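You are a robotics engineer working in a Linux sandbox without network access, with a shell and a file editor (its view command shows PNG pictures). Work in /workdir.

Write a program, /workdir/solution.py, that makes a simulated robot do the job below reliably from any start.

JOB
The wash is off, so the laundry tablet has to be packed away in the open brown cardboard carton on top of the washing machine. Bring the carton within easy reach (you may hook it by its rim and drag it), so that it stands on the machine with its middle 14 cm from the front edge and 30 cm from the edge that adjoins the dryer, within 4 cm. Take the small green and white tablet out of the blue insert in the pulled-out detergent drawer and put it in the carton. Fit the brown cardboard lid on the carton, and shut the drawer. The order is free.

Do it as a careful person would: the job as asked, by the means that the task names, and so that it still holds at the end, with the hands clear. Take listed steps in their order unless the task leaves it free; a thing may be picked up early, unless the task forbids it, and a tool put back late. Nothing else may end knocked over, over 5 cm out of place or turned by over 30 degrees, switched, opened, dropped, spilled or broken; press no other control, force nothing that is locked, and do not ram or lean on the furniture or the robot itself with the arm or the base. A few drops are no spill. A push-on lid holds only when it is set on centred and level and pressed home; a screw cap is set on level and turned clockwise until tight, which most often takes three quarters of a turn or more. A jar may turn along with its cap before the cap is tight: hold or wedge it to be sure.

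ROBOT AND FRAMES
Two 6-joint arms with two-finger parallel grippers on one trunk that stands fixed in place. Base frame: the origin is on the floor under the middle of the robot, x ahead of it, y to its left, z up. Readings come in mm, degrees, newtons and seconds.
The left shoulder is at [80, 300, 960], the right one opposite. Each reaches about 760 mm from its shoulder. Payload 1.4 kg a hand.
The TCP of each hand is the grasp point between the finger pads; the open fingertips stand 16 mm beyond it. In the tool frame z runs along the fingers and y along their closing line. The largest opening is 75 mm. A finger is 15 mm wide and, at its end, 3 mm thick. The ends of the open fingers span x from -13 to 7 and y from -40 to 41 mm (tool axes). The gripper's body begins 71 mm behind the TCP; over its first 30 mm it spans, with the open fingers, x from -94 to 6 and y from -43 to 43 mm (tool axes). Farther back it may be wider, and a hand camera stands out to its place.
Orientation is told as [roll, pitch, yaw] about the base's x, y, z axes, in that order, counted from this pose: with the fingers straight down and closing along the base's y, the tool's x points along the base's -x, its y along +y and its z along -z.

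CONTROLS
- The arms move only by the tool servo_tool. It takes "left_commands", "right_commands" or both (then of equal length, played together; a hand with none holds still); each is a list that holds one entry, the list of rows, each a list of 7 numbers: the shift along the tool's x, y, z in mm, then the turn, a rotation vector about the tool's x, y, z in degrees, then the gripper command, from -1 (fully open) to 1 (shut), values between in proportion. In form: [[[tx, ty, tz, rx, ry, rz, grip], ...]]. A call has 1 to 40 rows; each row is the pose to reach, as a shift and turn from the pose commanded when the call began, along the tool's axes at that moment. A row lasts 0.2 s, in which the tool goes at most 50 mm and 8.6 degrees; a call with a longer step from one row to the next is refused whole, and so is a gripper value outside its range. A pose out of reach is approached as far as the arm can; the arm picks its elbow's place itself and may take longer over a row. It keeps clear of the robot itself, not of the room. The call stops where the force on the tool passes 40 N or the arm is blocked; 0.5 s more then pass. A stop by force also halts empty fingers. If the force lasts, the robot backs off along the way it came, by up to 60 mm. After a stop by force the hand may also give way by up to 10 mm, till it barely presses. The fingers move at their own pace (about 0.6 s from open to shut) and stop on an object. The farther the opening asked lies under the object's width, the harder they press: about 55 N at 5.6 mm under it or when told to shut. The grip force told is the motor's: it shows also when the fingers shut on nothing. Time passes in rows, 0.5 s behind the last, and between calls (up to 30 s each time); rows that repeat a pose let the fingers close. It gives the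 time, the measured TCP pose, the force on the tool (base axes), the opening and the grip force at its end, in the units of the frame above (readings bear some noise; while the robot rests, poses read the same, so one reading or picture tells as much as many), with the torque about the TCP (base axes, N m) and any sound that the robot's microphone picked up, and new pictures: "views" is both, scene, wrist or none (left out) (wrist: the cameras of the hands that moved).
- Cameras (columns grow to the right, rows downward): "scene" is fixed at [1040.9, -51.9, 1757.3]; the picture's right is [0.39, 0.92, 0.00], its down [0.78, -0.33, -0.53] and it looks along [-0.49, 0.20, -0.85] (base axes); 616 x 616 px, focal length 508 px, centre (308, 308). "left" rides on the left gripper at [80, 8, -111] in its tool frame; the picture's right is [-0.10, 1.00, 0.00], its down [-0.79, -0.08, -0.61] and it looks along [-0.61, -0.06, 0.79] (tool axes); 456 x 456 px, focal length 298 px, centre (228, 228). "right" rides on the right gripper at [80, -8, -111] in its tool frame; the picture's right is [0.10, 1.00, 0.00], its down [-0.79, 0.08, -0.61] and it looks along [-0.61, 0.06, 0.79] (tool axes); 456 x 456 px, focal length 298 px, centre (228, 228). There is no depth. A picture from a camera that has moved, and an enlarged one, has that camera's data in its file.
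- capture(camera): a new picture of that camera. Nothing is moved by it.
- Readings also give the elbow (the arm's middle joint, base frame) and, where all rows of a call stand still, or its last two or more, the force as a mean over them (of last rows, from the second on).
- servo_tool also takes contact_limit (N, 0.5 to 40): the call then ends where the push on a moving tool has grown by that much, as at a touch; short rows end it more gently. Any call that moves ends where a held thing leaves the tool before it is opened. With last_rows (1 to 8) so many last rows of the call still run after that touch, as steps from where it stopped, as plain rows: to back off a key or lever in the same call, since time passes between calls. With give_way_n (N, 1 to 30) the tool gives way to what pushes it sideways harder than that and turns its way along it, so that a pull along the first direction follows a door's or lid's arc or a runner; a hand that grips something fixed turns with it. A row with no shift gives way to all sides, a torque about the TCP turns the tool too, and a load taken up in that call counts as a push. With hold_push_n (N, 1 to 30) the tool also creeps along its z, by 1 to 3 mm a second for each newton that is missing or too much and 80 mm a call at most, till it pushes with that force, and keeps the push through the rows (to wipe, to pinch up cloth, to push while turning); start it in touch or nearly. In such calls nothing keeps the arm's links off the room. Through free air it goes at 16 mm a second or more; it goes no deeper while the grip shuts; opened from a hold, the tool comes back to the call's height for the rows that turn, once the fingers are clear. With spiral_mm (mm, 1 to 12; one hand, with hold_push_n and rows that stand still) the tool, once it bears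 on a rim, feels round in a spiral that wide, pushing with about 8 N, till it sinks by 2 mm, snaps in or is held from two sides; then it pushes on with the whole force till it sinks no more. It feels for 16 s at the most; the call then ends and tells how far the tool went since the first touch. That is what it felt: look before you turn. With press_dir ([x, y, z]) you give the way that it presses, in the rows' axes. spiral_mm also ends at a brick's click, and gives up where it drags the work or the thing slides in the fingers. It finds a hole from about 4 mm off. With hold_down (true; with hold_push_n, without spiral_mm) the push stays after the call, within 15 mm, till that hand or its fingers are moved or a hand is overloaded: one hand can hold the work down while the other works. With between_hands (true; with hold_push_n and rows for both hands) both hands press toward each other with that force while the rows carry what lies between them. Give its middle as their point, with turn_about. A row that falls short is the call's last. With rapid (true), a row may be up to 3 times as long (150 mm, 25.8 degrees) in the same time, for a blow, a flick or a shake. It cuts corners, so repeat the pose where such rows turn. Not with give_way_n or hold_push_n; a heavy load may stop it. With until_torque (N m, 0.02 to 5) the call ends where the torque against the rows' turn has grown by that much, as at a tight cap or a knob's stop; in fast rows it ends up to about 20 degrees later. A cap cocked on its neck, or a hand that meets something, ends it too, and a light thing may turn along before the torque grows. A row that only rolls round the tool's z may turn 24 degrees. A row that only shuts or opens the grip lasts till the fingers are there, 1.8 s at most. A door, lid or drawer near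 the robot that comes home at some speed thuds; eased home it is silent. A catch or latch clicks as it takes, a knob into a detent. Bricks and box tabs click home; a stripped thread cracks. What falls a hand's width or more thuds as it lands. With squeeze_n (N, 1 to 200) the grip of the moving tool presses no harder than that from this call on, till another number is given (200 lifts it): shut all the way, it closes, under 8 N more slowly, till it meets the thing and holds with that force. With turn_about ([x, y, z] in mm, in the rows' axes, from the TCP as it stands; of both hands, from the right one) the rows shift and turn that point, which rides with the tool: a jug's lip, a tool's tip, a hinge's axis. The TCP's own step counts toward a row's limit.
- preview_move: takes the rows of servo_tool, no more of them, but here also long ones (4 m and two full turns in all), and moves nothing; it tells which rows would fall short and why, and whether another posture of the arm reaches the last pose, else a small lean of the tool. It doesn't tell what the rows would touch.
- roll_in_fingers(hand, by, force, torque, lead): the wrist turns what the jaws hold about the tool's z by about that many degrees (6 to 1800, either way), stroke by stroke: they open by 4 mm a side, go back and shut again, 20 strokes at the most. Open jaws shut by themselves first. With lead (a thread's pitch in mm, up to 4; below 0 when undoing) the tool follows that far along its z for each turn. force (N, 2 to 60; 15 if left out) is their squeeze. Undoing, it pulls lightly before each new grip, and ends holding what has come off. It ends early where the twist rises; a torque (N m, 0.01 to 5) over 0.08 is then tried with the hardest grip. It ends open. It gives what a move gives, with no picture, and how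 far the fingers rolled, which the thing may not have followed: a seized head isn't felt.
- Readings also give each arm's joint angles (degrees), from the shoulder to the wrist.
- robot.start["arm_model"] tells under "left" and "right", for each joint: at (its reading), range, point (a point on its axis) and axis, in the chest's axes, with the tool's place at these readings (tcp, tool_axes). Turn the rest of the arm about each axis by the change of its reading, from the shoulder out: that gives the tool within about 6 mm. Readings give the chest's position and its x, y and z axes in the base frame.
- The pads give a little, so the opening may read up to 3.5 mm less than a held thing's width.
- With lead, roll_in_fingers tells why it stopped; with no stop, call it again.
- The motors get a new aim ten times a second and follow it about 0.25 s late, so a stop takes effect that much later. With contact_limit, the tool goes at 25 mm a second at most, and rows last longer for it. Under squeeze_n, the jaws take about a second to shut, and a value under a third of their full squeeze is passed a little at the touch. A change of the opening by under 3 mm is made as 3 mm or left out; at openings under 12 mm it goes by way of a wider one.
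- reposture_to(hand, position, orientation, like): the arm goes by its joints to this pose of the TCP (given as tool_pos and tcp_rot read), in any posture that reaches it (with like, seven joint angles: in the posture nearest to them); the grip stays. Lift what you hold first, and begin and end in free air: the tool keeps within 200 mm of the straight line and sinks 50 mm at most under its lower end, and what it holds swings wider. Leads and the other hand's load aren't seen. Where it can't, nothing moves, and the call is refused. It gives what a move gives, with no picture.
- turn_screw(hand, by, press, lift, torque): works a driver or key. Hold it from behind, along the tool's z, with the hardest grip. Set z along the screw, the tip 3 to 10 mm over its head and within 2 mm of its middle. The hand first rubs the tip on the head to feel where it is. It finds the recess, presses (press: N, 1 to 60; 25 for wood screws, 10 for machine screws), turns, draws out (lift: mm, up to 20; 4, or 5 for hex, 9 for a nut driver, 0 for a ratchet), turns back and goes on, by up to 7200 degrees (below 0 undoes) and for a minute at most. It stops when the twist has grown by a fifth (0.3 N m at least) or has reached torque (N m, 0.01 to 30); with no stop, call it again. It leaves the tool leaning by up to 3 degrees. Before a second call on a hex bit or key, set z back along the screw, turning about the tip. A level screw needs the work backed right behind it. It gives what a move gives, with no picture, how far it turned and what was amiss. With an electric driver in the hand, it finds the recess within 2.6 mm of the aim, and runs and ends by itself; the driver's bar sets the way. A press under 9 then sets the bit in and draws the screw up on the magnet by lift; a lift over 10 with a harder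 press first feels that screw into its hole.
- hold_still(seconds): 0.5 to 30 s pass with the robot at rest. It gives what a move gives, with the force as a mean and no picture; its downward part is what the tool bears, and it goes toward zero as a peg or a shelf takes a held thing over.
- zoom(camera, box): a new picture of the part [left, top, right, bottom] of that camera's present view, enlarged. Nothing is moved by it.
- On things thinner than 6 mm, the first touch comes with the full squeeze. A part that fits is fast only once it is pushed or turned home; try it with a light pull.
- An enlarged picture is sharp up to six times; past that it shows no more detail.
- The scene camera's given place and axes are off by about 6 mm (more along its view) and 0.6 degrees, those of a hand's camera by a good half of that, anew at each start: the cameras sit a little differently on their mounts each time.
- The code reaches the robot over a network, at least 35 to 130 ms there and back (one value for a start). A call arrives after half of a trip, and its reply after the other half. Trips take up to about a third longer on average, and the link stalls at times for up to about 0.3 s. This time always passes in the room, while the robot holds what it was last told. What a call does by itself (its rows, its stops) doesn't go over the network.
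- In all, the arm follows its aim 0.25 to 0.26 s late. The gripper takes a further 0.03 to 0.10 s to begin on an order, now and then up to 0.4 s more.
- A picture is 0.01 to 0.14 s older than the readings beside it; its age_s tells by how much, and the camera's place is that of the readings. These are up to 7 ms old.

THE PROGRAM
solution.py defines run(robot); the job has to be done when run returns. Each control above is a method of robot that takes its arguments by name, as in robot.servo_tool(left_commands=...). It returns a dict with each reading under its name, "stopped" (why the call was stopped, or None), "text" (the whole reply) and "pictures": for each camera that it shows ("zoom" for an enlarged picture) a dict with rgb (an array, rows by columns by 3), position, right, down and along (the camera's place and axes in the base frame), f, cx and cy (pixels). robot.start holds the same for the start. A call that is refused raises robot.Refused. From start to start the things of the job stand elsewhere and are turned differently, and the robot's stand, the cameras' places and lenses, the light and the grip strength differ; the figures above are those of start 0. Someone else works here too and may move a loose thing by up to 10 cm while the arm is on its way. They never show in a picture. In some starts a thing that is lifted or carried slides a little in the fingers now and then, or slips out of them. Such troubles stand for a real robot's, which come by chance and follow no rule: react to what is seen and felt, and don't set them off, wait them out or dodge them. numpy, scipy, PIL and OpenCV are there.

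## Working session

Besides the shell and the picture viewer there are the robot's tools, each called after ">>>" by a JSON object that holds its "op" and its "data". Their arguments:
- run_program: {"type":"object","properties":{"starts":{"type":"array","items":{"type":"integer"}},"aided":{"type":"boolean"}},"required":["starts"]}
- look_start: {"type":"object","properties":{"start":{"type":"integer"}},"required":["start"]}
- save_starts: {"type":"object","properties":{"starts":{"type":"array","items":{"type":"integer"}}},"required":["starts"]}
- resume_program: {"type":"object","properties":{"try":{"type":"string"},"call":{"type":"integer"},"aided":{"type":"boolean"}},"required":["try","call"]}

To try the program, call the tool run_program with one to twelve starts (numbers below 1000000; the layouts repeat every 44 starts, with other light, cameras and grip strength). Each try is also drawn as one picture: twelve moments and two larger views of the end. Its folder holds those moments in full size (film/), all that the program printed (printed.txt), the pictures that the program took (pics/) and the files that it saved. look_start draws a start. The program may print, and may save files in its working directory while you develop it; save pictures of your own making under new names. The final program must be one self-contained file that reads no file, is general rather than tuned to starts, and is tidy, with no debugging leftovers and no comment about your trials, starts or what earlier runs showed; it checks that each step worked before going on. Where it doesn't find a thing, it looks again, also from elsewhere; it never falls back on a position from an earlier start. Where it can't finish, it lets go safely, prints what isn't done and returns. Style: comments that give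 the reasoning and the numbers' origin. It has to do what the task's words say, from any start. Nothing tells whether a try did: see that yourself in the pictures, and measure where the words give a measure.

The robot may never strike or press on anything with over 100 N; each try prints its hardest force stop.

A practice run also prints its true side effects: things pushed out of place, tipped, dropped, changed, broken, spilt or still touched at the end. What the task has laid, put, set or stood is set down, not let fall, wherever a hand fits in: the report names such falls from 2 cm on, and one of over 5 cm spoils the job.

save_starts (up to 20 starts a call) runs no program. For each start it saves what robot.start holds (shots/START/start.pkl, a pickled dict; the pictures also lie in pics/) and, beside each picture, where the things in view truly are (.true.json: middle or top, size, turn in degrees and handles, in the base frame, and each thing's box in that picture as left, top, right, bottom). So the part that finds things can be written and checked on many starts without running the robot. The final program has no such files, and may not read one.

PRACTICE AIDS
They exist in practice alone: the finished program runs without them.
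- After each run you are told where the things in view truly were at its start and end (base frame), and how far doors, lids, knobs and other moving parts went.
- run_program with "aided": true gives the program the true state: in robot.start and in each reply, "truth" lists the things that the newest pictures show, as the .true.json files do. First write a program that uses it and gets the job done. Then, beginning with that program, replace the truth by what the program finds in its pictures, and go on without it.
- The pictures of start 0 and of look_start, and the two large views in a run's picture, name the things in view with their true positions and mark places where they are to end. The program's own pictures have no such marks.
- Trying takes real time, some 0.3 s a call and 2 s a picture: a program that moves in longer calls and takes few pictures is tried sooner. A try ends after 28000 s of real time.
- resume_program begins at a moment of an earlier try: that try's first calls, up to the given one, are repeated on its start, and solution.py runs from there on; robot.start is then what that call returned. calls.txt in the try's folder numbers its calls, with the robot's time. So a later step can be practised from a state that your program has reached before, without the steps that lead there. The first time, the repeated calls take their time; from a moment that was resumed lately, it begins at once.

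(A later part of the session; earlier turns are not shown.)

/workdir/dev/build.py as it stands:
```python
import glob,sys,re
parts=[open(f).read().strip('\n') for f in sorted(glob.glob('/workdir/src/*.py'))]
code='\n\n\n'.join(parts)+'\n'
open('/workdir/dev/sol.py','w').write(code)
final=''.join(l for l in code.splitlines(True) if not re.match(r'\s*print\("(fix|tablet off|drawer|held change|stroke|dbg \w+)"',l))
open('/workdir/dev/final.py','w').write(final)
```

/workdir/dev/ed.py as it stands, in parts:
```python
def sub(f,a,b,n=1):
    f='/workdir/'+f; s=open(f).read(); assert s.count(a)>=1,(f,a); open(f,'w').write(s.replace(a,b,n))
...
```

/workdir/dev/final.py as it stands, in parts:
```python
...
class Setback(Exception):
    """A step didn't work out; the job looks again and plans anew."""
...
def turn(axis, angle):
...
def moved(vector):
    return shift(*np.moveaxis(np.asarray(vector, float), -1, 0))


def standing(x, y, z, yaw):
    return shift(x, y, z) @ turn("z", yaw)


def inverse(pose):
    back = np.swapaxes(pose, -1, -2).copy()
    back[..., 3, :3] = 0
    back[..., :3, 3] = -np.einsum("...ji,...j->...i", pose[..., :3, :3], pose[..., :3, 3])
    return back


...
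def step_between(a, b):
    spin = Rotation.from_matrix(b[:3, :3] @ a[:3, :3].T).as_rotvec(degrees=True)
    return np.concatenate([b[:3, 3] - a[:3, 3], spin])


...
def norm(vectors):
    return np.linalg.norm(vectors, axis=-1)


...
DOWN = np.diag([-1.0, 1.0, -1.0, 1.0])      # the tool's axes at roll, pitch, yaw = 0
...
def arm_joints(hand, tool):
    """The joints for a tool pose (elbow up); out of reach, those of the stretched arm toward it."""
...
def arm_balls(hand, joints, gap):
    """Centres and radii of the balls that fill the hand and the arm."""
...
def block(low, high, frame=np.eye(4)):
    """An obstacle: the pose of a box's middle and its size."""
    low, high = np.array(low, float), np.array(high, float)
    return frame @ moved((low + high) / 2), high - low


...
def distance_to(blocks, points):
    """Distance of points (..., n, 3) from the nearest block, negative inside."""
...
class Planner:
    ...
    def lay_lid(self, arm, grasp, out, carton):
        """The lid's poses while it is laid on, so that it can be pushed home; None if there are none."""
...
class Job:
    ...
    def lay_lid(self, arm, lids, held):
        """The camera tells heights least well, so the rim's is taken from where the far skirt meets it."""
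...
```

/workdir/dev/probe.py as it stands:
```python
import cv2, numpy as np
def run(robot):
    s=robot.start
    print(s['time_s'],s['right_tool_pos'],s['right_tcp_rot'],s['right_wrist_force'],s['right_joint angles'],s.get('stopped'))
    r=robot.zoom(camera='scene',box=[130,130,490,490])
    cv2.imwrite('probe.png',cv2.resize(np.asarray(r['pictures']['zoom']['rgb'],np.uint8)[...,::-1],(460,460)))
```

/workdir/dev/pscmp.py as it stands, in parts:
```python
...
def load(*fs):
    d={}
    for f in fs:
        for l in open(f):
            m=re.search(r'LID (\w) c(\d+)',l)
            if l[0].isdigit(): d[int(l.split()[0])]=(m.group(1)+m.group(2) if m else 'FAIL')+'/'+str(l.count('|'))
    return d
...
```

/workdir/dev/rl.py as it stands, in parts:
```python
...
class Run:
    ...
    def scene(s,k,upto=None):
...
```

```bash
cd /workdir/dev; cat solution_wrap.py; cat wrap.py | head -80; cat judge.py; ls ../runs | cut -d_ -f1 | uniq -c | tail -28 | tr '\n' ' '; for r in $(ls ../runs | cut -d_ -f1 | uniq | tail -32); do echo -n "$r:$(ls ../runs/${r}_*/*.pkl 2>/dev/null | wc -l) "; done; grep -n "def put_lid_on" -A62 ../src/70_job.py
```

```text
import sys; sys.path.insert(0,'/workdir/dev'); from wrap import run
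"development wrapper: logs the calls, the steps and the truth; restores the state on a resume"
import sys,pickle,glob,os,time,traceback
import numpy as np
import sol
from sol import *
np.set_printoptions(linewidth=220,suppress=True)
NAMES={'keepsake box':'carton','keepsake box lid':'lid','laundry tablet':'tablet','washing machine detergent drawer':'drawer','detergent insert':'insert','laundry soap bar':'soap'}
class Proxy:
    def __init__(s,robot): s.r=robot; s.start=robot.start; s.Refused=robot.Refused; s.log=[]; s.T={}; s.n=0; s.job=None; s.note(robot.start); s.trace=open('trace.txt','w')
    def note(s,r):
        ch=[]
        for t in r.get('truth',[]) or []:
            k=NAMES.get(t['name'])
            if k:
                v=(t.get('centre'),t.get('yaw'),t.get('tilt'))
                if k not in s.T or v!=(s.T[k].get('centre'),s.T[k].get('yaw'),s.T[k].get('tilt')): ch.append(f"{k} {v}")
                s.T[k]=t
        return ch
    def __getattr__(s,name):
        def f(**k):
            r=getattr(s.r,name)(**k); s.n+=1; s.log.append((name,k,r)); ch=s.note(r)
            who=[x.name for x in traceback.extract_stack() if x.filename.endswith('sol.py')][2:-1]
            line=f"{s.n} {'.'.join(who)} "
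            for h in HANDS:
                if h+'_commands' in k:
                    extra=[l for l in r['text'].split('\n') if not l.startswith(('left_','right_','chest','time_s')) and 'joints allow' not in l]
                    line+=f"{h[0]} x{len(k[h+'_commands'][0])} t{r['time_s']} {r[h+'_tool_pos']} {r[h+'_tcp_rot']} F{r[h+'_wrist_force']} gap {r[h+'_finger_gap']} {r[h+'_grip_force']} {r['stopped'] or ''} {extra or ''}"
            print(line,*ch,file=s.trace,flush=True)
            return r
        return f
def err(p,t,period=180):
    if p is None or t is None: return None
    return np.append(p[:3,3]-t['centre'],wrapped(yaw_of(p)-t['yaw'],period)).round(1).tolist()
def where(sc,p): return None if p is None else f"({sc.local(p[:3,3])[0]:.0f},{sc.local(p[:3,3])[1]:.0f},{wrapped(yaw_of(p)-yaw_of(sc.machine),180):.0f})"
SC=('mounts','camera_error','white','machine','carton','lid','soap','insert','tablet','drawer_out','packed')
def run(robot,verbose=True,prepare=None):
    P=Proxy(robot); job=Job(P); sc=job.scene; states={}
    ns=job.next_step; steps=[]; notes=open('notes.txt','w')
    def note(*a):
        print(*a,file=notes,flush=True); print('#',*a,file=P.trace,flush=True)
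        if str(a[0]).startswith(('Setback','Done','Not')): steps.append('<'+' '.join(map(str,a)).replace('Setback: ','')[:90]+'>')
    sol.print=note
    def key(r): return (round(r['time_s'],1),*r['left_tool_pos'],*r['right_tool_pos'])
    def next_step():
        states[key(job.link.readings)]=pickle.dumps(({k:getattr(sc,k) for k in SC},{k:v for k,v in job.__dict__.items() if k not in('link','arms','scene','planner','next_step','get_bearings')},{h:(a.aim,a.gap) for h,a in job.arms.items()}))
        pickle.dump(states,open('states.pkl','wb'))
        t=time.process_time(); st=ns()
        e=' '.join(f"{k}{err(getattr(sc,k),P.T.get(k))}" for k in ('carton','lid','tablet') if k in P.T and not(k=='tablet' and sc.packed))
        d=''
        if st and len(st)>1 and isinstance(st[1],Plan) and st[1].arm:
            d=f"{st[1].arm.hand} c{st[1].cost:.0f} dip{np.degrees(np.arcsin(-st[1].poses[1][2,2])):.0f}"
            if len(st)>2 and isinstance(st[2],np.ndarray) and st[2].ndim==3: d+=' to '+where(sc,st[2][-1])
        steps.append(f"{st[0].__name__.split('_')[0] if st else 'end'}{P.n}")
        note(f"[{P.n}] C{where(sc,sc.carton)} L{where(sc,sc.lid)} {e} -> {st and st[0].__name__} {d} {time.process_time()-t:.0f}s")
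        return st
    job.next_step=next_step
    if robot.start['time_s']>1 and not getattr(prepare,'own',0):
        best=(1e9,None)
        for f in sorted(glob.glob('/workdir/runs/*/states.pkl')):
            for k,v in pickle.load(open(f,'rb')).items():
                d=np.abs(np.subtract(k,key(robot.start))).sum()
                if d<=best[0]: best=(d,v,f)
        print('state',round(best[0],1),best[2],key(robot.start))
        a,b,c=pickle.loads(best[1]); sc.__dict__.update(a); job.__dict__.update(b)
        for h in c: job.arms[h].aim,job.arms[h].gap=c[h]
    if prepare: prepare(job)
    try: job.work()
    finally:
        print(*steps)
        for n,k,r in P.log:
            for p in r.get('pictures',{}).values(): p['rgb']=np.asarray(p['rgb'],np.uint8)
        pickle.dump(P.log,open('log.pkl','wb'))
"distance of the carton from its goal, from a run's traces"
import sys,glob,re,numpy as np
from rl import Run
for d in sorted(glob.glob('/workdir/runs/'+sys.argv[1]+'_*')):
    r=Run(d.split('/')[-1]); T0=r.truth(4); T=r.truth(10**6)
    t=T0['laundry tablet']; a=np.radians(t['yaw']+90); R=np.array([[np.cos(a),-np.sin(a)],[np.sin(a),np.cos(a)]])
    c,l=T['keepsake box'],T['keepsake box lid']
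    print(d.split('/')[-1],'off',(R.T@(np.array(c['centre'][:2])-t['centre'][:2])-[179,238]).round(),'lid',np.subtract(l['centre'],c['centre']),'lean',sum('leant' in x for x in r.lines),'meet',sum('would meet' in x for x in r.lines),'thud',sum('thud' in x for x in r.lines))
     12 041      12 042      12 043      12 044      12 045      12 046      12 047       1 048       1 049       1 050       5 051      12 052      12 053       3 054      11 055       1 056       1 057       8 058      11 059       1 060      12 061       8 062       4 063       2 064      12 065      12 066      12 067       1 068 037:0 038:24 039:12 040:16 041:24 042:24 043:24 044:24 045:0 046:0 047:0 048:2 049:0 050:0 051:10 052:0 053:0 054:6 055:0 056:1 057:2 058:16 059:0 060:0 061:0 062:16 063:8 064:4 065:0 066:0 067:0 068:0 463:    def put_lid_on(self, pick, grasp, out):
464-        arm, scene = pick.arm, self.scene
465-        self.pressed = False
466-        look, *poses = self.approach(pick, LID_GAP, "lid")
467-        arm.reach(look)
468-        gripped = self.take(arm, poses, LID[2], LID_SQUEEZE, lambda: scene.blocks(arm, lid=False),
469-                            across=-scene.lid[:3, :3] @ (out * LID), check=lambda: scene.grasp_error(grasp))
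470-        lid = scene.measure_held(pick.poses[2] @ inverse(gripped) @ arm.pose, inverse(grasp),
471-                                 others=[(scene.carton, CARTON)])
472-        lids, held = self.hold_lid_over_carton(arm, grasp, out, inverse(arm.pose) @ lid)
473-        self.lay_lid(arm, lids, held)
474-        if not scene.carton_under(lids[-1]):
475-            raise Setback("the carton has been moved from under the lid")
476-        arm.grip(WIDEST)
477-        scene.lid, arm.trail = lids[-1], []
478-        arm.glide(moved(50 * lids[-1, :3, :3] @ out) @ arm.aim, pace=8)
479-        self.end_errand()
480-
481-    def lay_lid(self, arm, lids, held):
482-        """The camera tells heights least well, so the rim's is taken from where the far skirt meets it."""
483-        carton = self.scene.carton
484-        end, side = fitting_sides(carton, lids)
485-        spot = placed(carton, [(side - end + [0, 0, 1]) * CARTON / 2 + OVERHANG * end])
486-        touch, *onward = lids[1:] @ inverse(held)
487-        arm.reach(shift(z=30) @ touch)
488-        arm.lower(touch)
489-        rise = placed(arm.pose @ inverse(touch), spot)[0, 2] - RIM - PAST_TOUCH
490-        print("dbg rise", rise.round(1))
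491-        if rise > SKIRT:
492-            raise arm.failure("the lid doesn't come down to the rim")
493-        tilted, drawn, level = shift(z=rise) @ onward
494-        # Where the joints turn back, their friction swallows up to 2 cm of a move.
495-        for pose in (tilted, drawn):
496-            arm.reach(pose, within=4, at_worst=np.inf)
497-        arm.lower(level)
498-
499-    def hold_lid_over_carton(self, arm, grasp, out, held):
500-        """Carries the lid to where the carton now is; gives its poses from there on, and that in the hand."""
501-        scene, planner = self.scene, self.planner
502-        x, y = combinations(np.linspace(-82, 82, 8), np.linspace(-52, 52, 6))
503-        for _ in range(3):
504-            # The arm's error counts in the measured grasp; failing that, the planned one has to do.
505-            ways = (planner.lay_lid(arm, one, out, scene.carton) for one in (inverse(held), grasp))
506-            lids = next((way for way in ways if way is not None), None)
507-            if lids is None:
508-                break
509-            # The load is taken thicker than it is, since the arm sags on its way.
510-            arm.load = np.insert(placed(held, np.stack([x, y, 0 * x], -1)), 3, 27, 1)
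511-            arm.travel(shift(z=15) @ lids[0] @ inverse(held), scene.blocks(arm, lid=False), pace=25)
512-            if arm.opening < LID_SAGGED:
513-                raise Setback("the lid has slipped in the fingers")
514-            arm.reach(lids[0] @ inverse(held))
515-            # The arm's error changes with its posture, so the lid is measured again where it counts.
516-            lid = scene.measure_held(arm.pose, held, behind=[(scene.carton, CARTON)])
517-            print("held change", step_between(arm.pose @ held, lid).round(1))
518-            held = inverse(arm.pose) @ lid
519-            now = scene.measure(scene.carton, CARTON, FLAT_SPREAD, [(lid, LID)])
520-            if now is not None and displacement(now, scene.carton) < 7:
521-                return lids, held
522-            scene.find_carton(lid)
523-            # An open carton is easily fetched back, a shut one isn't; but the lid needs its place to wait in.
524-            if (scene.off_stage(scene.carton) > 25 and scene.beyond_goal(scene.carton) > -20
525-                    and footprint_gap(scene.carton, CARTON, scene.lid, LID) > 12):
```

```bash
cd /workdir/dev; cat > e1.py <<'E'
import glob,re,numpy as np,ast
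from final import *
rows=[]
for f in sorted(glob.glob('/workdir/runs/*/trace.txt')):
    n=int(f.split('/')[-2][:3])
    if n<25: continue
    st=int(f.split('start')[1].split('/')[0])
    import json
    g=glob.glob(f'/workdir/shots/{st%44}/pics/*scene*.true.json')
    if not g: continue
    T=json.load(open(g[0])); T=T if isinstance(T,list) else T.get('things',T)
    L=open(f).read().split('\n')
    t=[x for x in T if x['name']=='laundry tablet']
    if not t: continue
    t=t[0]; M=standing(*t['centre'][:2],0,t['yaw']+90)
    body=block((-103,85,0),(473,554,850),M)
    best={}
    for l in L:
        m=re.match(r'(\d+) (\S+) ([lr]) x\d+ t\S+ (\[.*?\]) (\[.*?\]) F(\[.*?\]) gap (\S+) \S+ (.*)',l)
        if not m: continue
        h='left' if m.group(3)=='l' else 'right'; r,p,y=ast.literal_eval(m.group(5))
        P=moved(ast.literal_eval(m.group(4)))@turn('z',y)@turn('y',p)@turn('x',r)@DOWN
        c,rad=arm_balls(h,arm_joints(h,P),20); d=(distance_to([body],c)-rad)[-8:]
        k='lay' if 'lay_lid' in m.group(2) else 'other'
        if k not in best or d.min()<best[k][0]: best[k]=(round(float(d.min())),int(d.argmin()),f.split('/')[-2],m.group(1),m.group(2)[-40:],round(float(np.degrees(np.arcsin(P[2,2])))),m.group(7),'BLOCK' if 'blocked' in l else '')
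    rows+=[(k,)+v for k,v in best.items()]
for k in ('lay','other'):
    R=sorted(r[1:] for r in rows if r[0]==k); print(k,len(R))
    for r in R[:26 if k=='lay' else 8]: print(*r)
E
OMP_NUM_THREADS=1 python3 e1.py; grep -n "LID_SAGGED" ../src/*.py; grep -l "forearm on" ../runs/*/printed.txt ../runs/*/trace.txt
```

```text
lay 90
1 1 041_start226 154 put_lid_on.lay_lid.glide.play 9 24.0 
1 1 062_start446 147 put_lid_on.lay_lid.reach.glide.play 10 24.4 
5 1 058_start226 216 put_lid_on.lay_lid.lower.glide.play 7 24.3 
8 1 043_start243 173 t_lid_on.lay_lid.reach.settle.glide.play 14 24.3 
9 1 039_start213 126 put_lid_on.lay_lid.glide.play 8 24.0 
11 1 042_start236 169 put_lid_on.lay_lid.glide.play 16 24.1 
11 1 054_start408 130 put_lid_on.lay_lid.lower.glide.play 7 24.2 
13 1 041_start219 152 put_lid_on.lay_lid.glide.play 13 24.1 
14 1 039_start214 213 put_lid_on.lay_lid.glide.play 8 24.0 
14 1 058_start161 184 put_lid_on.lay_lid.lower.glide.play 9 24.5 
15 1 057_start425 41 put_lid_on.lay_lid.lower.glide.play 8 24.4 
15 1 058_start425 186 put_lid_on.lay_lid.lower.glide.play 8 24.4 
15 1 062_start425 193 put_lid_on.lay_lid.lower.glide.play 7 24.8 
17 1 058_start285 187 put_lid_on.lay_lid.lower.glide.play 5 24.6 
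18 1 051_start293 157 put_lid_on.lay_lid.lower.glide.play 8 24.2 
19 1 048_start276 145 put_lid_on.lay_lid.reach.glide.play 10 24.4 
20 1 044_start293 165 put_lid_on.lay_lid.lower.glide.play 7 25.0 
20 1 051_start236 157 put_lid_on.lay_lid.lower.glide.play 5 24.1 
21 1 040_start216 163 t_lid_on.lay_lid.reach.settle.glide.play 16 24.4 
22 1 058_start111 177 put_lid_on.lay_lid.reach.glide.play 10 24.5 
22 1 058_start293 154 put_lid_on.lay_lid.lower.glide.play 7 24.8 
23 1 040_start214 191 put_lid_on.lay_lid.glide.play 5 24.4 
24 1 040_start210 140 put_lid_on.lay_lid.reach.glide.play 9 24.4 
24 1 041_start241 191 put_lid_on.lay_lid.glide.play 5 24.4 
24 1 058_start214 217 put_lid_on.lay_lid.lower.glide.play 5 24.4 
26 1 041_start221 178 put_lid_on.lay_lid.glide.play 7 24.3 
other 153
1 1 058_start161 185 put_lid_on.grip.play 7 74.6 
3 1 041_start226 155 put_lid_on.grip.play 9 74.7 
3 1 057_start425 42 put_lid_on.grip.play 6 74.7 
5 1 062_start425 195 put_lid_on.grip.play 5 74.4 
6 1 058_start425 187 put_lid_on.grip.play 6 74.4 
7 1 058_start226 217 put_lid_on.grip.play 8 75.0 
7 1 062_start446 151 put_lid_on.grip.play 6 74.7 
8 1 058_start285 188 put_lid_on.grip.play 4 75.0 
../src/70_job.py:4:LID_SAGGED = LID[2] - 4                     # an opening under this tells that the lid has turned in the grip
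../src/70_job.py:249:            if across is not None and arm.opening < LID_SAGGED:
../src/70_job.py:512:            if arm.opening < LID_SAGGED:
../runs/059_start441/printed.txt
../runs/060_start441/printed.txt
../runs/067_start524/printed.txt
../runs/068_start524/printed.txt
```

```bash
cd /workdir; sed -i "s/s.get('stopped'))/s['right_finger_gap'],s.get('stopped'))/; s/box=\[130,130,490,490\]/box=[150,170,370,390]/; s/(460,460)/(600,600)/" dev/probe.py; cp dev/probe.py solution.py; sed -n 225,262p src/70_job.py; grep -n "def measure_held" -A28 src/50_scene.py
```

```text
                if norm(error) < 6:
                    break
                arm.grip(gap)
                on, lifted = moved(-error) @ [on, lifted]
            if abs(arm.opening - width) > 7:
                raise arm.failure("the fingers missed")
            gripped, on = arm.pose, arm.aim
            arm.glide(nudged(lifted, lead))
            arm.settle(lifted, within=8, at_worst=np.inf)
        except Setback:
            arm.grip(gap)
            arm.glide(nudged(before, lead))
            raise
        arm.trail = [arm.aim]
        self.errand = arm, gap, (nudged(before, lead), on, arm.aim), blocks, across
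        return gripped

    def end_errand(self, done=True):
        """After a setback the hand goes back the way it came, and what it holds goes back to its place."""
        arm, gap, (before, on, lifted), blocks, across = self.errand
        if not done:
            trail, arm.trail = arm.trail, []
            arm.glide(arm.aim, *trail[::-1], pace=20)
        if arm.holding:
            if across is not None and arm.opening < LID_SAGGED:
                self.right_lid(arm, on, across)
            else:
                arm.travel(lifted, blocks(), pace=25)
            arm.glide(on)
            arm.grip(gap)
            arm.glide(before)
        self.errand, arm.load = None, arm.load[:0]

    def right_lid(self, arm, on, across):
        """If the grip loosens, the lid swings down till its skirt lies flat between the fingers.

        Its lower end is stood where that lay before, and the hand comes down round it in an arc,
        bearing on it lightly; fingers that point upward help to start that.  Once the lid leans well,
219:    def measure_held(self, tool, held, **around):
220-        """The lid in a hand that holds it about so; its skirt's foot and top edge are easily mixed up."""
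221-        guess = tool @ held
222-        pose, support = fit_box_loosely(self.close_view(guess[:3, 3], 165), guess, LID, HELD_SPREAD,
223-                                        inverse(held)[:3, 3], np.outer((0, -12, 12), (0, 0, 1)), **around)
224-        if support < SURE - 0.05:
225-            raise Setback("the lid isn't to be seen in the hand")
226-        return pose
227-
228-    def shape(self, thing):
229-        """A thing as a box to be fitted: its pose, its size, its outline's look, and what may lie behind."""
230-        if thing == "tablet":               # its green half, less the round edges, is bluer than its ground
231-            return self.tablet @ shift(z=TABLET[2] / 4), TABLET * [1, 1, 0.5] - 1.2, BLUE_EDGE, []
232-        return {"carton": (self.carton, CARTON, TAN_EDGE, [(self.lid, LID)]),
233-                "lid": (self.lid, LID, TAN_EDGE, [(self.carton, CARTON)]),
234-                "insert": (self.insert, INSERT, BLUE_EDGE, []),
235-                "drawer": (*self.drawer_blocks(self.drawer_out)[0], BRIGHT_EDGE, [])}[thing]
236-
237-    def hand_error(self, arm, view, thing, point, hint=np.zeros(3)):
238-        """How far beside a point on a thing the hand has to aim to meet it; also trues the view.
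239-
240-        The hand's camera shares the error of the arm's readings, up to 20 mm at the fingertips, so
241-        it sees the thing where the readings have to go.  An unsure fit leaves it at the hint.
242-        """
243-        pose, size, look, behind = self.shape(thing)
244-        pivot = placed(inverse(pose) @ arm.pose, [[0, 0, -HAND_LENGTH / 2]])[0]
245-        steps = 11 * np.array([(0, 0), (1, 0), (-1, 0), (0, 1), (0, -1)]) @ view.camera[:3, :2].T
246-        # The lid has a dark seam just under its top edge, so only its outline is trusted.
247-        seen, support = fit_box_loosely(view, moved(hint) @ pose, size, ARM_SPREAD, pivot, steps,
```

>>> {"op": "resume_program", "data": {"try": "067_start524", "call": 244}}

```text
start 524: the program ran to its end; ended at 320 s after 1 calls; force stops 0; side effects: cufflink box lid is still touched; picture: runs/069_start524/film.png
truly, at the start (base frame, mm): keepsake box middle [758.0, 370.0, 898.0], turned 42.0 degrees; washing machine top top [690.0, 260.0, 850.0], turned -90.0 degrees; laundry tablet middle [504.0, -58.0, 754.0], turned -90.0 degrees; keepsake box lid middle [483.0, 342.0, 862.0], turned -78.0 degrees; washing machine detergent drawer middle [504.0, -83.0, 763.0], slid to 170.0 (shut 0.0, open 170.0); detergent insert middle [504.0, -58.0, 766.0], turned 0.0 degrees; washing machine programme dial middle [682.0, 19.0, 779.0], turned to 0.0 degrees (shut 0.0, open 300.0)
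truly, at the end (base frame, mm): keepsake box middle [673.0, 184.0, 898.0], turned 86.0 degrees; keepsake box lid middle [637.0, 175.0, 998.0], turned -95.0 degrees; washing machine detergent drawer middle [504.0, 87.0, 763.0], slid to -0.0 (shut 0.0, open 170.0); detergent insert middle [511.0, 114.0, 766.0], turned 2.0 degrees; washing machine programme dial middle [682.0, 19.0, 779.0], turned to 0.0 degrees (shut 0.0, open 300.0); laundry soap bar middle [910.0, 189.0, 864.0], turned -90.0 degrees
truly, parts that move: washing machine detergent drawer slides from 0 (shut) to 170 (open) mm: 170 at the start, -0 to 170 on the way, -0 at the end; washing machine programme dial turns from 0 (shut) to 300 (open) degrees: 0 at the start, 0 to 0 on the way, 0 at the end; washing machine start key slides from 0 (shut) to 2 (open) mm: -0 at the start, -0 to -0 on the way, -0 at the end; washing machine power key slides from 0 (shut) to 2 (open) mm: -0 at the start, -0 to -0 on the way, -0 at the end; washing machine door turns from 0 (shut) to 125 (open) degrees: 0 at the start, 0 to 0 on the way, 0 at the end
319.7 [544.6, 175.4, 1003.9] [-118.6, 1.2, 114.7] [-2.0, -1.0, 6.8] [53.6, 79.7, 0.0, 53.2, -74.6, 114.6, -105.8] 23.4 None
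```

```bash
cd /workdir; cp dev/final.py solution.py; cd runs/067_start524; python3 - <<'E'
import glob,json,cv2,numpy as np
fs=sorted(glob.glob('pics/*.png'))
sel=[f for f in fs if 255<=int(f.split('/')[1][:3])<=280]
print(sel)
ims=[cv2.resize(cv2.imread(f),(330,330),interpolation=cv2.INTER_AREA) for f in sel[-3:]]+[cv2.resize(cv2.imread('../069_start524/probe.png'),(330,330),interpolation=cv2.INTER_AREA)]
cv2.imwrite('/workdir/dev/m.png',np.hstack(ims))
E
```

```text
['pics/261_zoom.png', 'pics/262_zoom.png', 'pics/265_zoom.png', 'pics/269_zoom.png', 'pics/271_zoom.png']
```

View /workdir/dev/m.png

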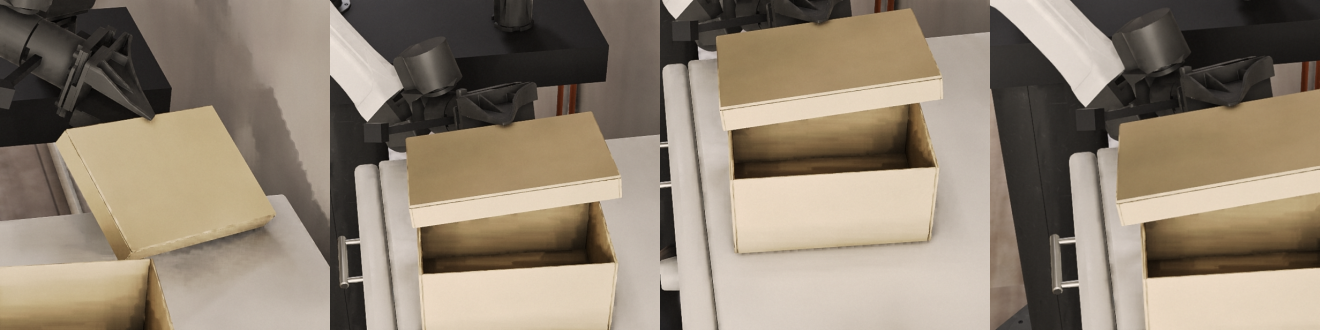

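```bash
cd /workdir/dev; cat > e1.py <<'E'
import glob,re,numpy as np,ast
from final import *
rows=[]
for f in sorted(glob.glob('/workdir/runs/*/trace.txt')):
    n=int(f.split('/')[-2][:3])
    if n<25: continue
    tilt=None; last=None; prev=''
    for l in open(f):
        t=re.search(r"lid \(\[.*?\], \S+, (\S+)\)",l)
        if t: tilt=t.group(1)
        m=re.match(r'(\d+) (\S+) ([lr]) x\d+ t\S+ (\[.*?\]) (\[.*?\]) F(\[.*?\]) gap (\S+) \S+ (.*)',l)
        if m: last=m
        if 'put_lid_on.measure_held' in l and last and 'take' in last.group(2):
            r,p,y=ast.literal_eval(last.group(5)); P=turn('z',y)@turn('y',p)@turn('x',r)@DOWN
            tl=float(tilt) if tilt not in (None,'None') else 0
            rows.append((round(tl+np.degrees(np.arcsin(P[2,2]))),tl,round(np.degrees(np.arcsin(P[2,2]))),float(last.group(7)),f.split('/')[-2],last.group(1)))
rows.sort(); print(len(rows),np.percentile([r[0] for r in rows],[5,25,50,75,90,95]))
for r in rows[-12:]: print(*r)
E
OMP_NUM_THREADS=1 python3 e1.py; grep -n "HELD_SPREAD =\|LID_SQUEEZE =\|^SURE\|MOST_S" ../src/*.py | head; sed -n 203,226p ../src/70_job.py; sed -n 258,285p ../src/70_job.py
```

```text
158 [-4.  -1.   0.   2.   3.3  4. ]
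4 7.0 -3 24.0 039_start210 151
4 7.0 -3 24.1 027_start59 227
4 7.0 -3 24.2 042_start228 153
4 16.0 -12 24.4 058_start161 169
4 17.0 -13 24.3 042_start238 120
5 17.0 -12 22.3 028_start53 149
6 9.0 -3 24.1 043_start240 166
6 18.0 -12 22.2 038_start206 161
7 20.0 -13 24.1 042_start233 174
14 25.0 -11 23.7 042_start236 155
26 37.0 -11 22.8 058_start226 153
26 38.0 -12 26.1 058_start226 179
../src/50_scene.py:8:HELD_SPREAD = (8, 8, 8, 6, 6, 4)            # one in the hand, about its grasp
../src/50_scene.py:12:SURE = 0.75                                 # share of the edges in sight that a true fit has
../src/70_job.py:7:MOST_STEPS, MOST_SETBACKS, MOST_SHOVES = 40, 14, 6         # the job needs about 8 steps when all goes well
../src/70_job.py:134:        step = self.lid_step(scene.way(seat, goal, LID, None)) if self.shoves <= MOST_SHOVES else None
../src/70_job.py:549:        for _ in range(MOST_STEPS):
../src/70_job.py:551:                if setbacks == MOST_SETBACKS or not self.advance():
        try:
            yield poses
        finally:
            if arm.gap != gap:
                arm.grip(gap)
            arm.glide(leave(arm.aim), pace=15)

    def take(self, arm, poses, width, squeeze, blocks, across=None, check=None):
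        """Takes a thing by the poses (before, on, lifted), and notes how to put it back.

        For the lid, across leads from the side that is held to the far one, and check tells how far
        off the fingers have shut; if that is much, they shut anew.  Gives the tool's pose as they did.
        """
        before, on, lifted = poses
        gap = arm.gap
        arm.reach(before)
        lead = step_between(before, arm.aim)            # noted in free air, since a touch spoils it
        try:
            for mendings_left in (2, 1, 0):
                arm.reach(on)
                arm.grip(0, squeeze_n=squeeze)
                error = check() if check and mendings_left else np.zeros(3)
                if norm(error) < 6:
                    break
    def right_lid(self, arm, on, across):
        """If the grip loosens, the lid swings down till its skirt lies flat between the fingers.

        Its lower end is stood where that lay before, and the hand comes down round it in an arc,
        bearing on it lightly; fingers that point upward help to start that.  Once the lid leans well,
        the fingers open, lest they squeeze it out, and the lower one lets it down.
        """
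        length, angles = norm(across), np.radians(np.arange(90, 45, -10))
        axis = np.cross(across / length, [0, 0, 1])
        for rise in (24, 16, 8, 0):
            arc = [nudged(on, np.append((1 - np.cos(angle)) * across + [0, 0, np.sin(angle) * (length - 36)],
                                        np.sin(angle) * rise * axis)) for angle in angles]
            if joint_slack(arm_joints(arm.hand, np.array(arc))).min() > 0:
                break
        arm.glide(*(shift(z=RIM + length + 25 - pose[2, 3]) @ pose for pose in (arm.aim, arc[0])), pace=15)
        arm.glide(*arc, pace=7)
        arm.grip(LID_GAP)
        arm.glide(shift(z=22) @ on, pace=7)

    # -- the steps

    def seek_tablet(self):
        """Where the scene camera can't see the tablet, a hand's camera looks from above."""
        scene = self.scene
        view, insert = scene.overview, scene.insert[:3, 3] - [0, 0, INSERT[2] / 2]
        rim = sorted(placed(scene.carton, corners(CARTON)[1::2]), key=view.depth)
        behind = [("carton", view.on_level(view.pixels(corner), TOP)) for corner in rim[1:]]
        for thing, place in (("insert", insert), ("carton", scene.carton[:3, 3] - [0, 0, 30]), *behind,
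```

```bash
cd /workdir/runs; grep -v "^dbg route\|^dbg way" 058_start226/notes.txt | tail -42 | cut -c1-170; echo; tail -22 042_start236/notes.txt | cut -c1-170
```

```text
[12] C(327,455,-19) L(3,311,14) carton[0.8, 2.9, 0.0, -0.3] lid[-1.7, 2.6, 0.5, 0.5] tablet[-0.1, -0.2, 0.0, 0.0] -> drag_carton left c3 dip27 to (197,465,-19) 0s
fix carton 0.8 [ 18. -13. -13.]
dbg dragged [ 2.3 -3.6  0.6  1.3 -1.  -0.7]
dbg dragged [-0.4 -1.2  0.1  1.2 -0.8 -0.4]
[35] C(198,465,-20) L(3,311,14) carton[0.5, 3.0, 0.0, 0.3] lid[-1.6, 2.5, 0.5, 0.5] tablet[-0.0, -0.2, 0.0, 0.0] -> pack_tablet left c11 dip76 0s
fix insert 0.85 [ 0.  8. -1.]
tablet off [ 1.3 -0.9 -0. ] True
fix carton 0.9 [ 1. -3. -7.]
[66] C(197,465,-20) L(3,311,14) carton[-0.4, 3.3, 0.0, 0.2] lid[-1.6, 2.5, 0.5, 0.5] -> shut_drawer right c6 dip30 0s
fix drawer 0.87 [-4. -1. -3.]
drawer -1.2 [ -7.7 -12.9   5.8]
[87] C(198,465,-20) L(3,310,14) carton[-0.0, 2.8, 0.0, 0.2] lid[-1.4, 2.4, 0.5, 0.5] -> slide_lid left c4 dip78 to (10,144,14) 2s
fix lid 0.98 [  8.  -5. -12.]
[110] C(198,465,-20) L(11,139,13) carton[-0.1, 3.0, 0.0, 0.2] lid[-1.2, 0.5, 0.5, 0.1] -> drag_carton left c1 dip57 to (175,241,-65) 2s
fix carton 1.0 [-2. -7. -8.]
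dbg dragged [ 3.8 -4.3  3.1  2.1 -1.8 -0.9]
dbg dragged [-1.  -4.6  2.7  1.9 -1.7 -0.9]
dbg dragged [-5.5  5.7  0.2  1.1 -2.   0.9]
dbg dragged [-1.7 -0.3 -0.3  0.9 -1.5 -0.2]
[139] C(175,241,-65) L(10,140,13) carton[-0.2, 1.6, 0.0, -0.1] lid[-1.9, 0.7, 0.5, 0.1] -> put_lid_on right c16 dip12 1s
fix lid 0.97 [ 5.  3. -3.]
dbg finger [-3.2  2.3  0. ] 0.9 [-5.9  5.5 -7.  -1.7  0.2  0.2]
Setback: the lid isn't to be seen in the hand
[163] C(175,241,-65) L(5,152,21) carton[-0.3, 1.7, 0.0, -0.1] lid[-1.8, 0.7, 0.5, -0.1] -> put_lid_on right c26 dip12 2s
fix lid 1.0 [ 4.  3. -3.]
dbg finger [-4.3  0.6  0. ] 0.92 [-3.8  4.9 -5.6 -1.8  0.5  0.8]
Setback: the lid isn't to be seen in the hand
[189] C(175,241,-65) L(-4,166,28) carton[-0.2, 1.6, 0.0, -0.1] lid[-1.2, 1.6, 0.5, 0.1] -> put_lid_on right c37 dip12 2s
fix lid 1.0 [ 5.  3. -3.]
dbg finger [-1.4  1.1  0. ] 0.93 [-10.8   4.9 -10.6  -0.   -0.1  -0.5]
held change [-4.8 -7.6 -2.   0.5 -0.  -0.9]
dbg rise -5.7
[221] C(169,250,-67) L(146,237,-67) carton[0.4, 1.1, 0.0, 0.4] lid[5.2, -2.5, 1.3, 0.4] -> nudge_lid right c0 dip4 0s
fix lid 1.0 [-1. -2. -2.]
stroke 35 [-2. 16. 48.]
[236] C(178,254,-67) L(179,255,-67) carton[1.0, 0.9, 0.0, 0.4] lid[0.6, 0.2, -1.8, 0.1] -> press_lid left c3 dip52 0s
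fix lid 1.0 [-0.  1. -5.]
[250] C(178,254,-66) L(178,256,-67) carton[1.3, 0.7, 0.0, 0.5] lid[-0.1, 0.8, -2.4, 0.1] -> None  0s
Done.

tablet off None False
fix carton 0.88 [-3. -1. -2.]
[66] C(168,463,2) L(11,241,44) carton[0.5, -1.1, 0.0, 0.2] lid[-1.2, -1.5, 0.5, 0.1] -> shut_drawer right c6 dip30 0s
fix drawer 0.89 [-0.  4. -2.]
drawer -0.9 [-12.2 -18.4   7.5]
[89] C(168,463,2) L(11,241,44) carton[0.5, -1.1, 0.0, 0.2] lid[-1.2, -1.5, 0.5, 0.1] -> slide_lid left c0 dip78 to (-57,370,44) 2s
fix lid 0.99 [ 0.  2. -2.]
[109] C(168,463,2) L(-53,371,43) carton[0.5, -1.1, 0.0, 0.2] lid[-0.8, -0.1, 0.5, -0.0] -> drag_carton left c2 dip45 to (166,242,-13) 2s
fix carton 1.0 [ 2.  1. -6.]
[135] C(165,244,-13) L(-54,371,43) carton[-0.1, -2.0, 0.0, -0.2] lid[-1.1, -0.2, 0.5, -0.1] -> put_lid_on right c9 dip12 2s
fix lid 0.99 [ 9.  2. -1.]
dbg finger [-0.6 -1.   0. ] 0.9 [-1.7  1.2  2.1 -3.5 -2.4 -0.1]
held change [  3.  -15.4  20.7   0.7   0.9   0.6]
dbg rise -0.0
[174] C(162,231,-9) L(132,237,-10) carton[0.6, -2.1, 0.0, -0.3] lid[3.3, -1.8, 1.1, -0.5] -> nudge_lid right c0 dip4 0s
fix lid 0.81 [ 2.  1. -7.]
stroke 38 [ 4. -5. 62.]
stroke 12 [ 1. -2. 50.]
[193] C(167,232,-10) L(172,234,-9) carton[0.7, -1.5, 0.0, -0.7] lid[4.6, -1.1, 5.5, -0.2] -> press_lid left c6 dip52 0s
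fix lid 1.0 [-3.  2. -9.]
[207] C(167,232,-9) L(171,234,-9) carton[0.7, -1.5, 0.0, -0.7] lid[4.5, -1.5, 5.7, -0.2] -> None  0s
Done.
```

```bash
cd /workdir/dev; cat ed.py; cat > e1.py <<'E'
from ed import *
sub(J,'''            # The arm's error counts in the measured grasp; failing that, the planned one has to do.
            ways = (planner.lay_lid(arm, one, out, scene.carton) for one in (inverse(held), grasp))
            lids = next((way for way in ways if way is not None), None)
            if lids is None:
                break
''','''            lids = planner.lay_lid(arm, inverse(held), out, scene.carton)
            # The arm's error counts in the measured grasp, so the planned one may stand in for it; but not
            # if the lid droops by twice that error: the wrist that levels it could come down on the machine.
            if lids is None and norm(step_between(inverse(held), grasp)[3:]) < 14:
                lids = planner.lay_lid(arm, grasp, out, scene.carton)
            if lids is None:
                raise Setback("the lid, as it is held, can't be laid on the carton where that stands")
''')
E
python3 e1.py && python3 build.py && awk 'length>120' final.py; python3 unused.py; grep -n "print(" final.py; diff final.py final_067.py; cp final.py ../solution.py; cp final.py final_070.py
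```

```text
def sub(f,a,b,n=1):
    f='/workdir/'+f; s=open(f).read(); assert s.count(a)>=1,(f,a); open(f,'w').write(s.replace(a,b,n))
def between(f,a,b,new):
    f='/workdir/'+f; s=open(f).read(); i=s.index(a); j=s.index(b,i) if b else len(s); open(f,'w').write(s[:i]+new+s[j:])
H,A,V,M,S,P,J=('src/'+n+'.py' for n in '10_head 20_arm 30_vision 40_motion 50_scene 60_plan 70_job'.split())
2397:                print("Setback:", setback)
2411:        print("Not done: " + "; ".join(missing) if missing else "Done.")
2346,2350c2346,2348
<             lids = planner.lay_lid(arm, inverse(held), out, scene.carton)
<             # The arm's error counts in the measured grasp, so the planned one may stand in for it; but not
<             # if the lid droops by twice that error: the wrist that levels it could come down on the machine.
<             if lids is None and norm(step_between(inverse(held), grasp)[3:]) < 14:
<                 lids = planner.lay_lid(arm, grasp, out, scene.carton)
---
>             # The arm's error counts in the measured grasp; failing that, the planned one has to do.
>             ways = (planner.lay_lid(arm, one, out, scene.carton) for one in (inverse(held), grasp))
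>             lids = next((way for way in ways if way is not None), None)
2352c2350
<                 raise Setback("the lid, as it is held, can't be laid on the carton where that stands")
---
>                 break
```

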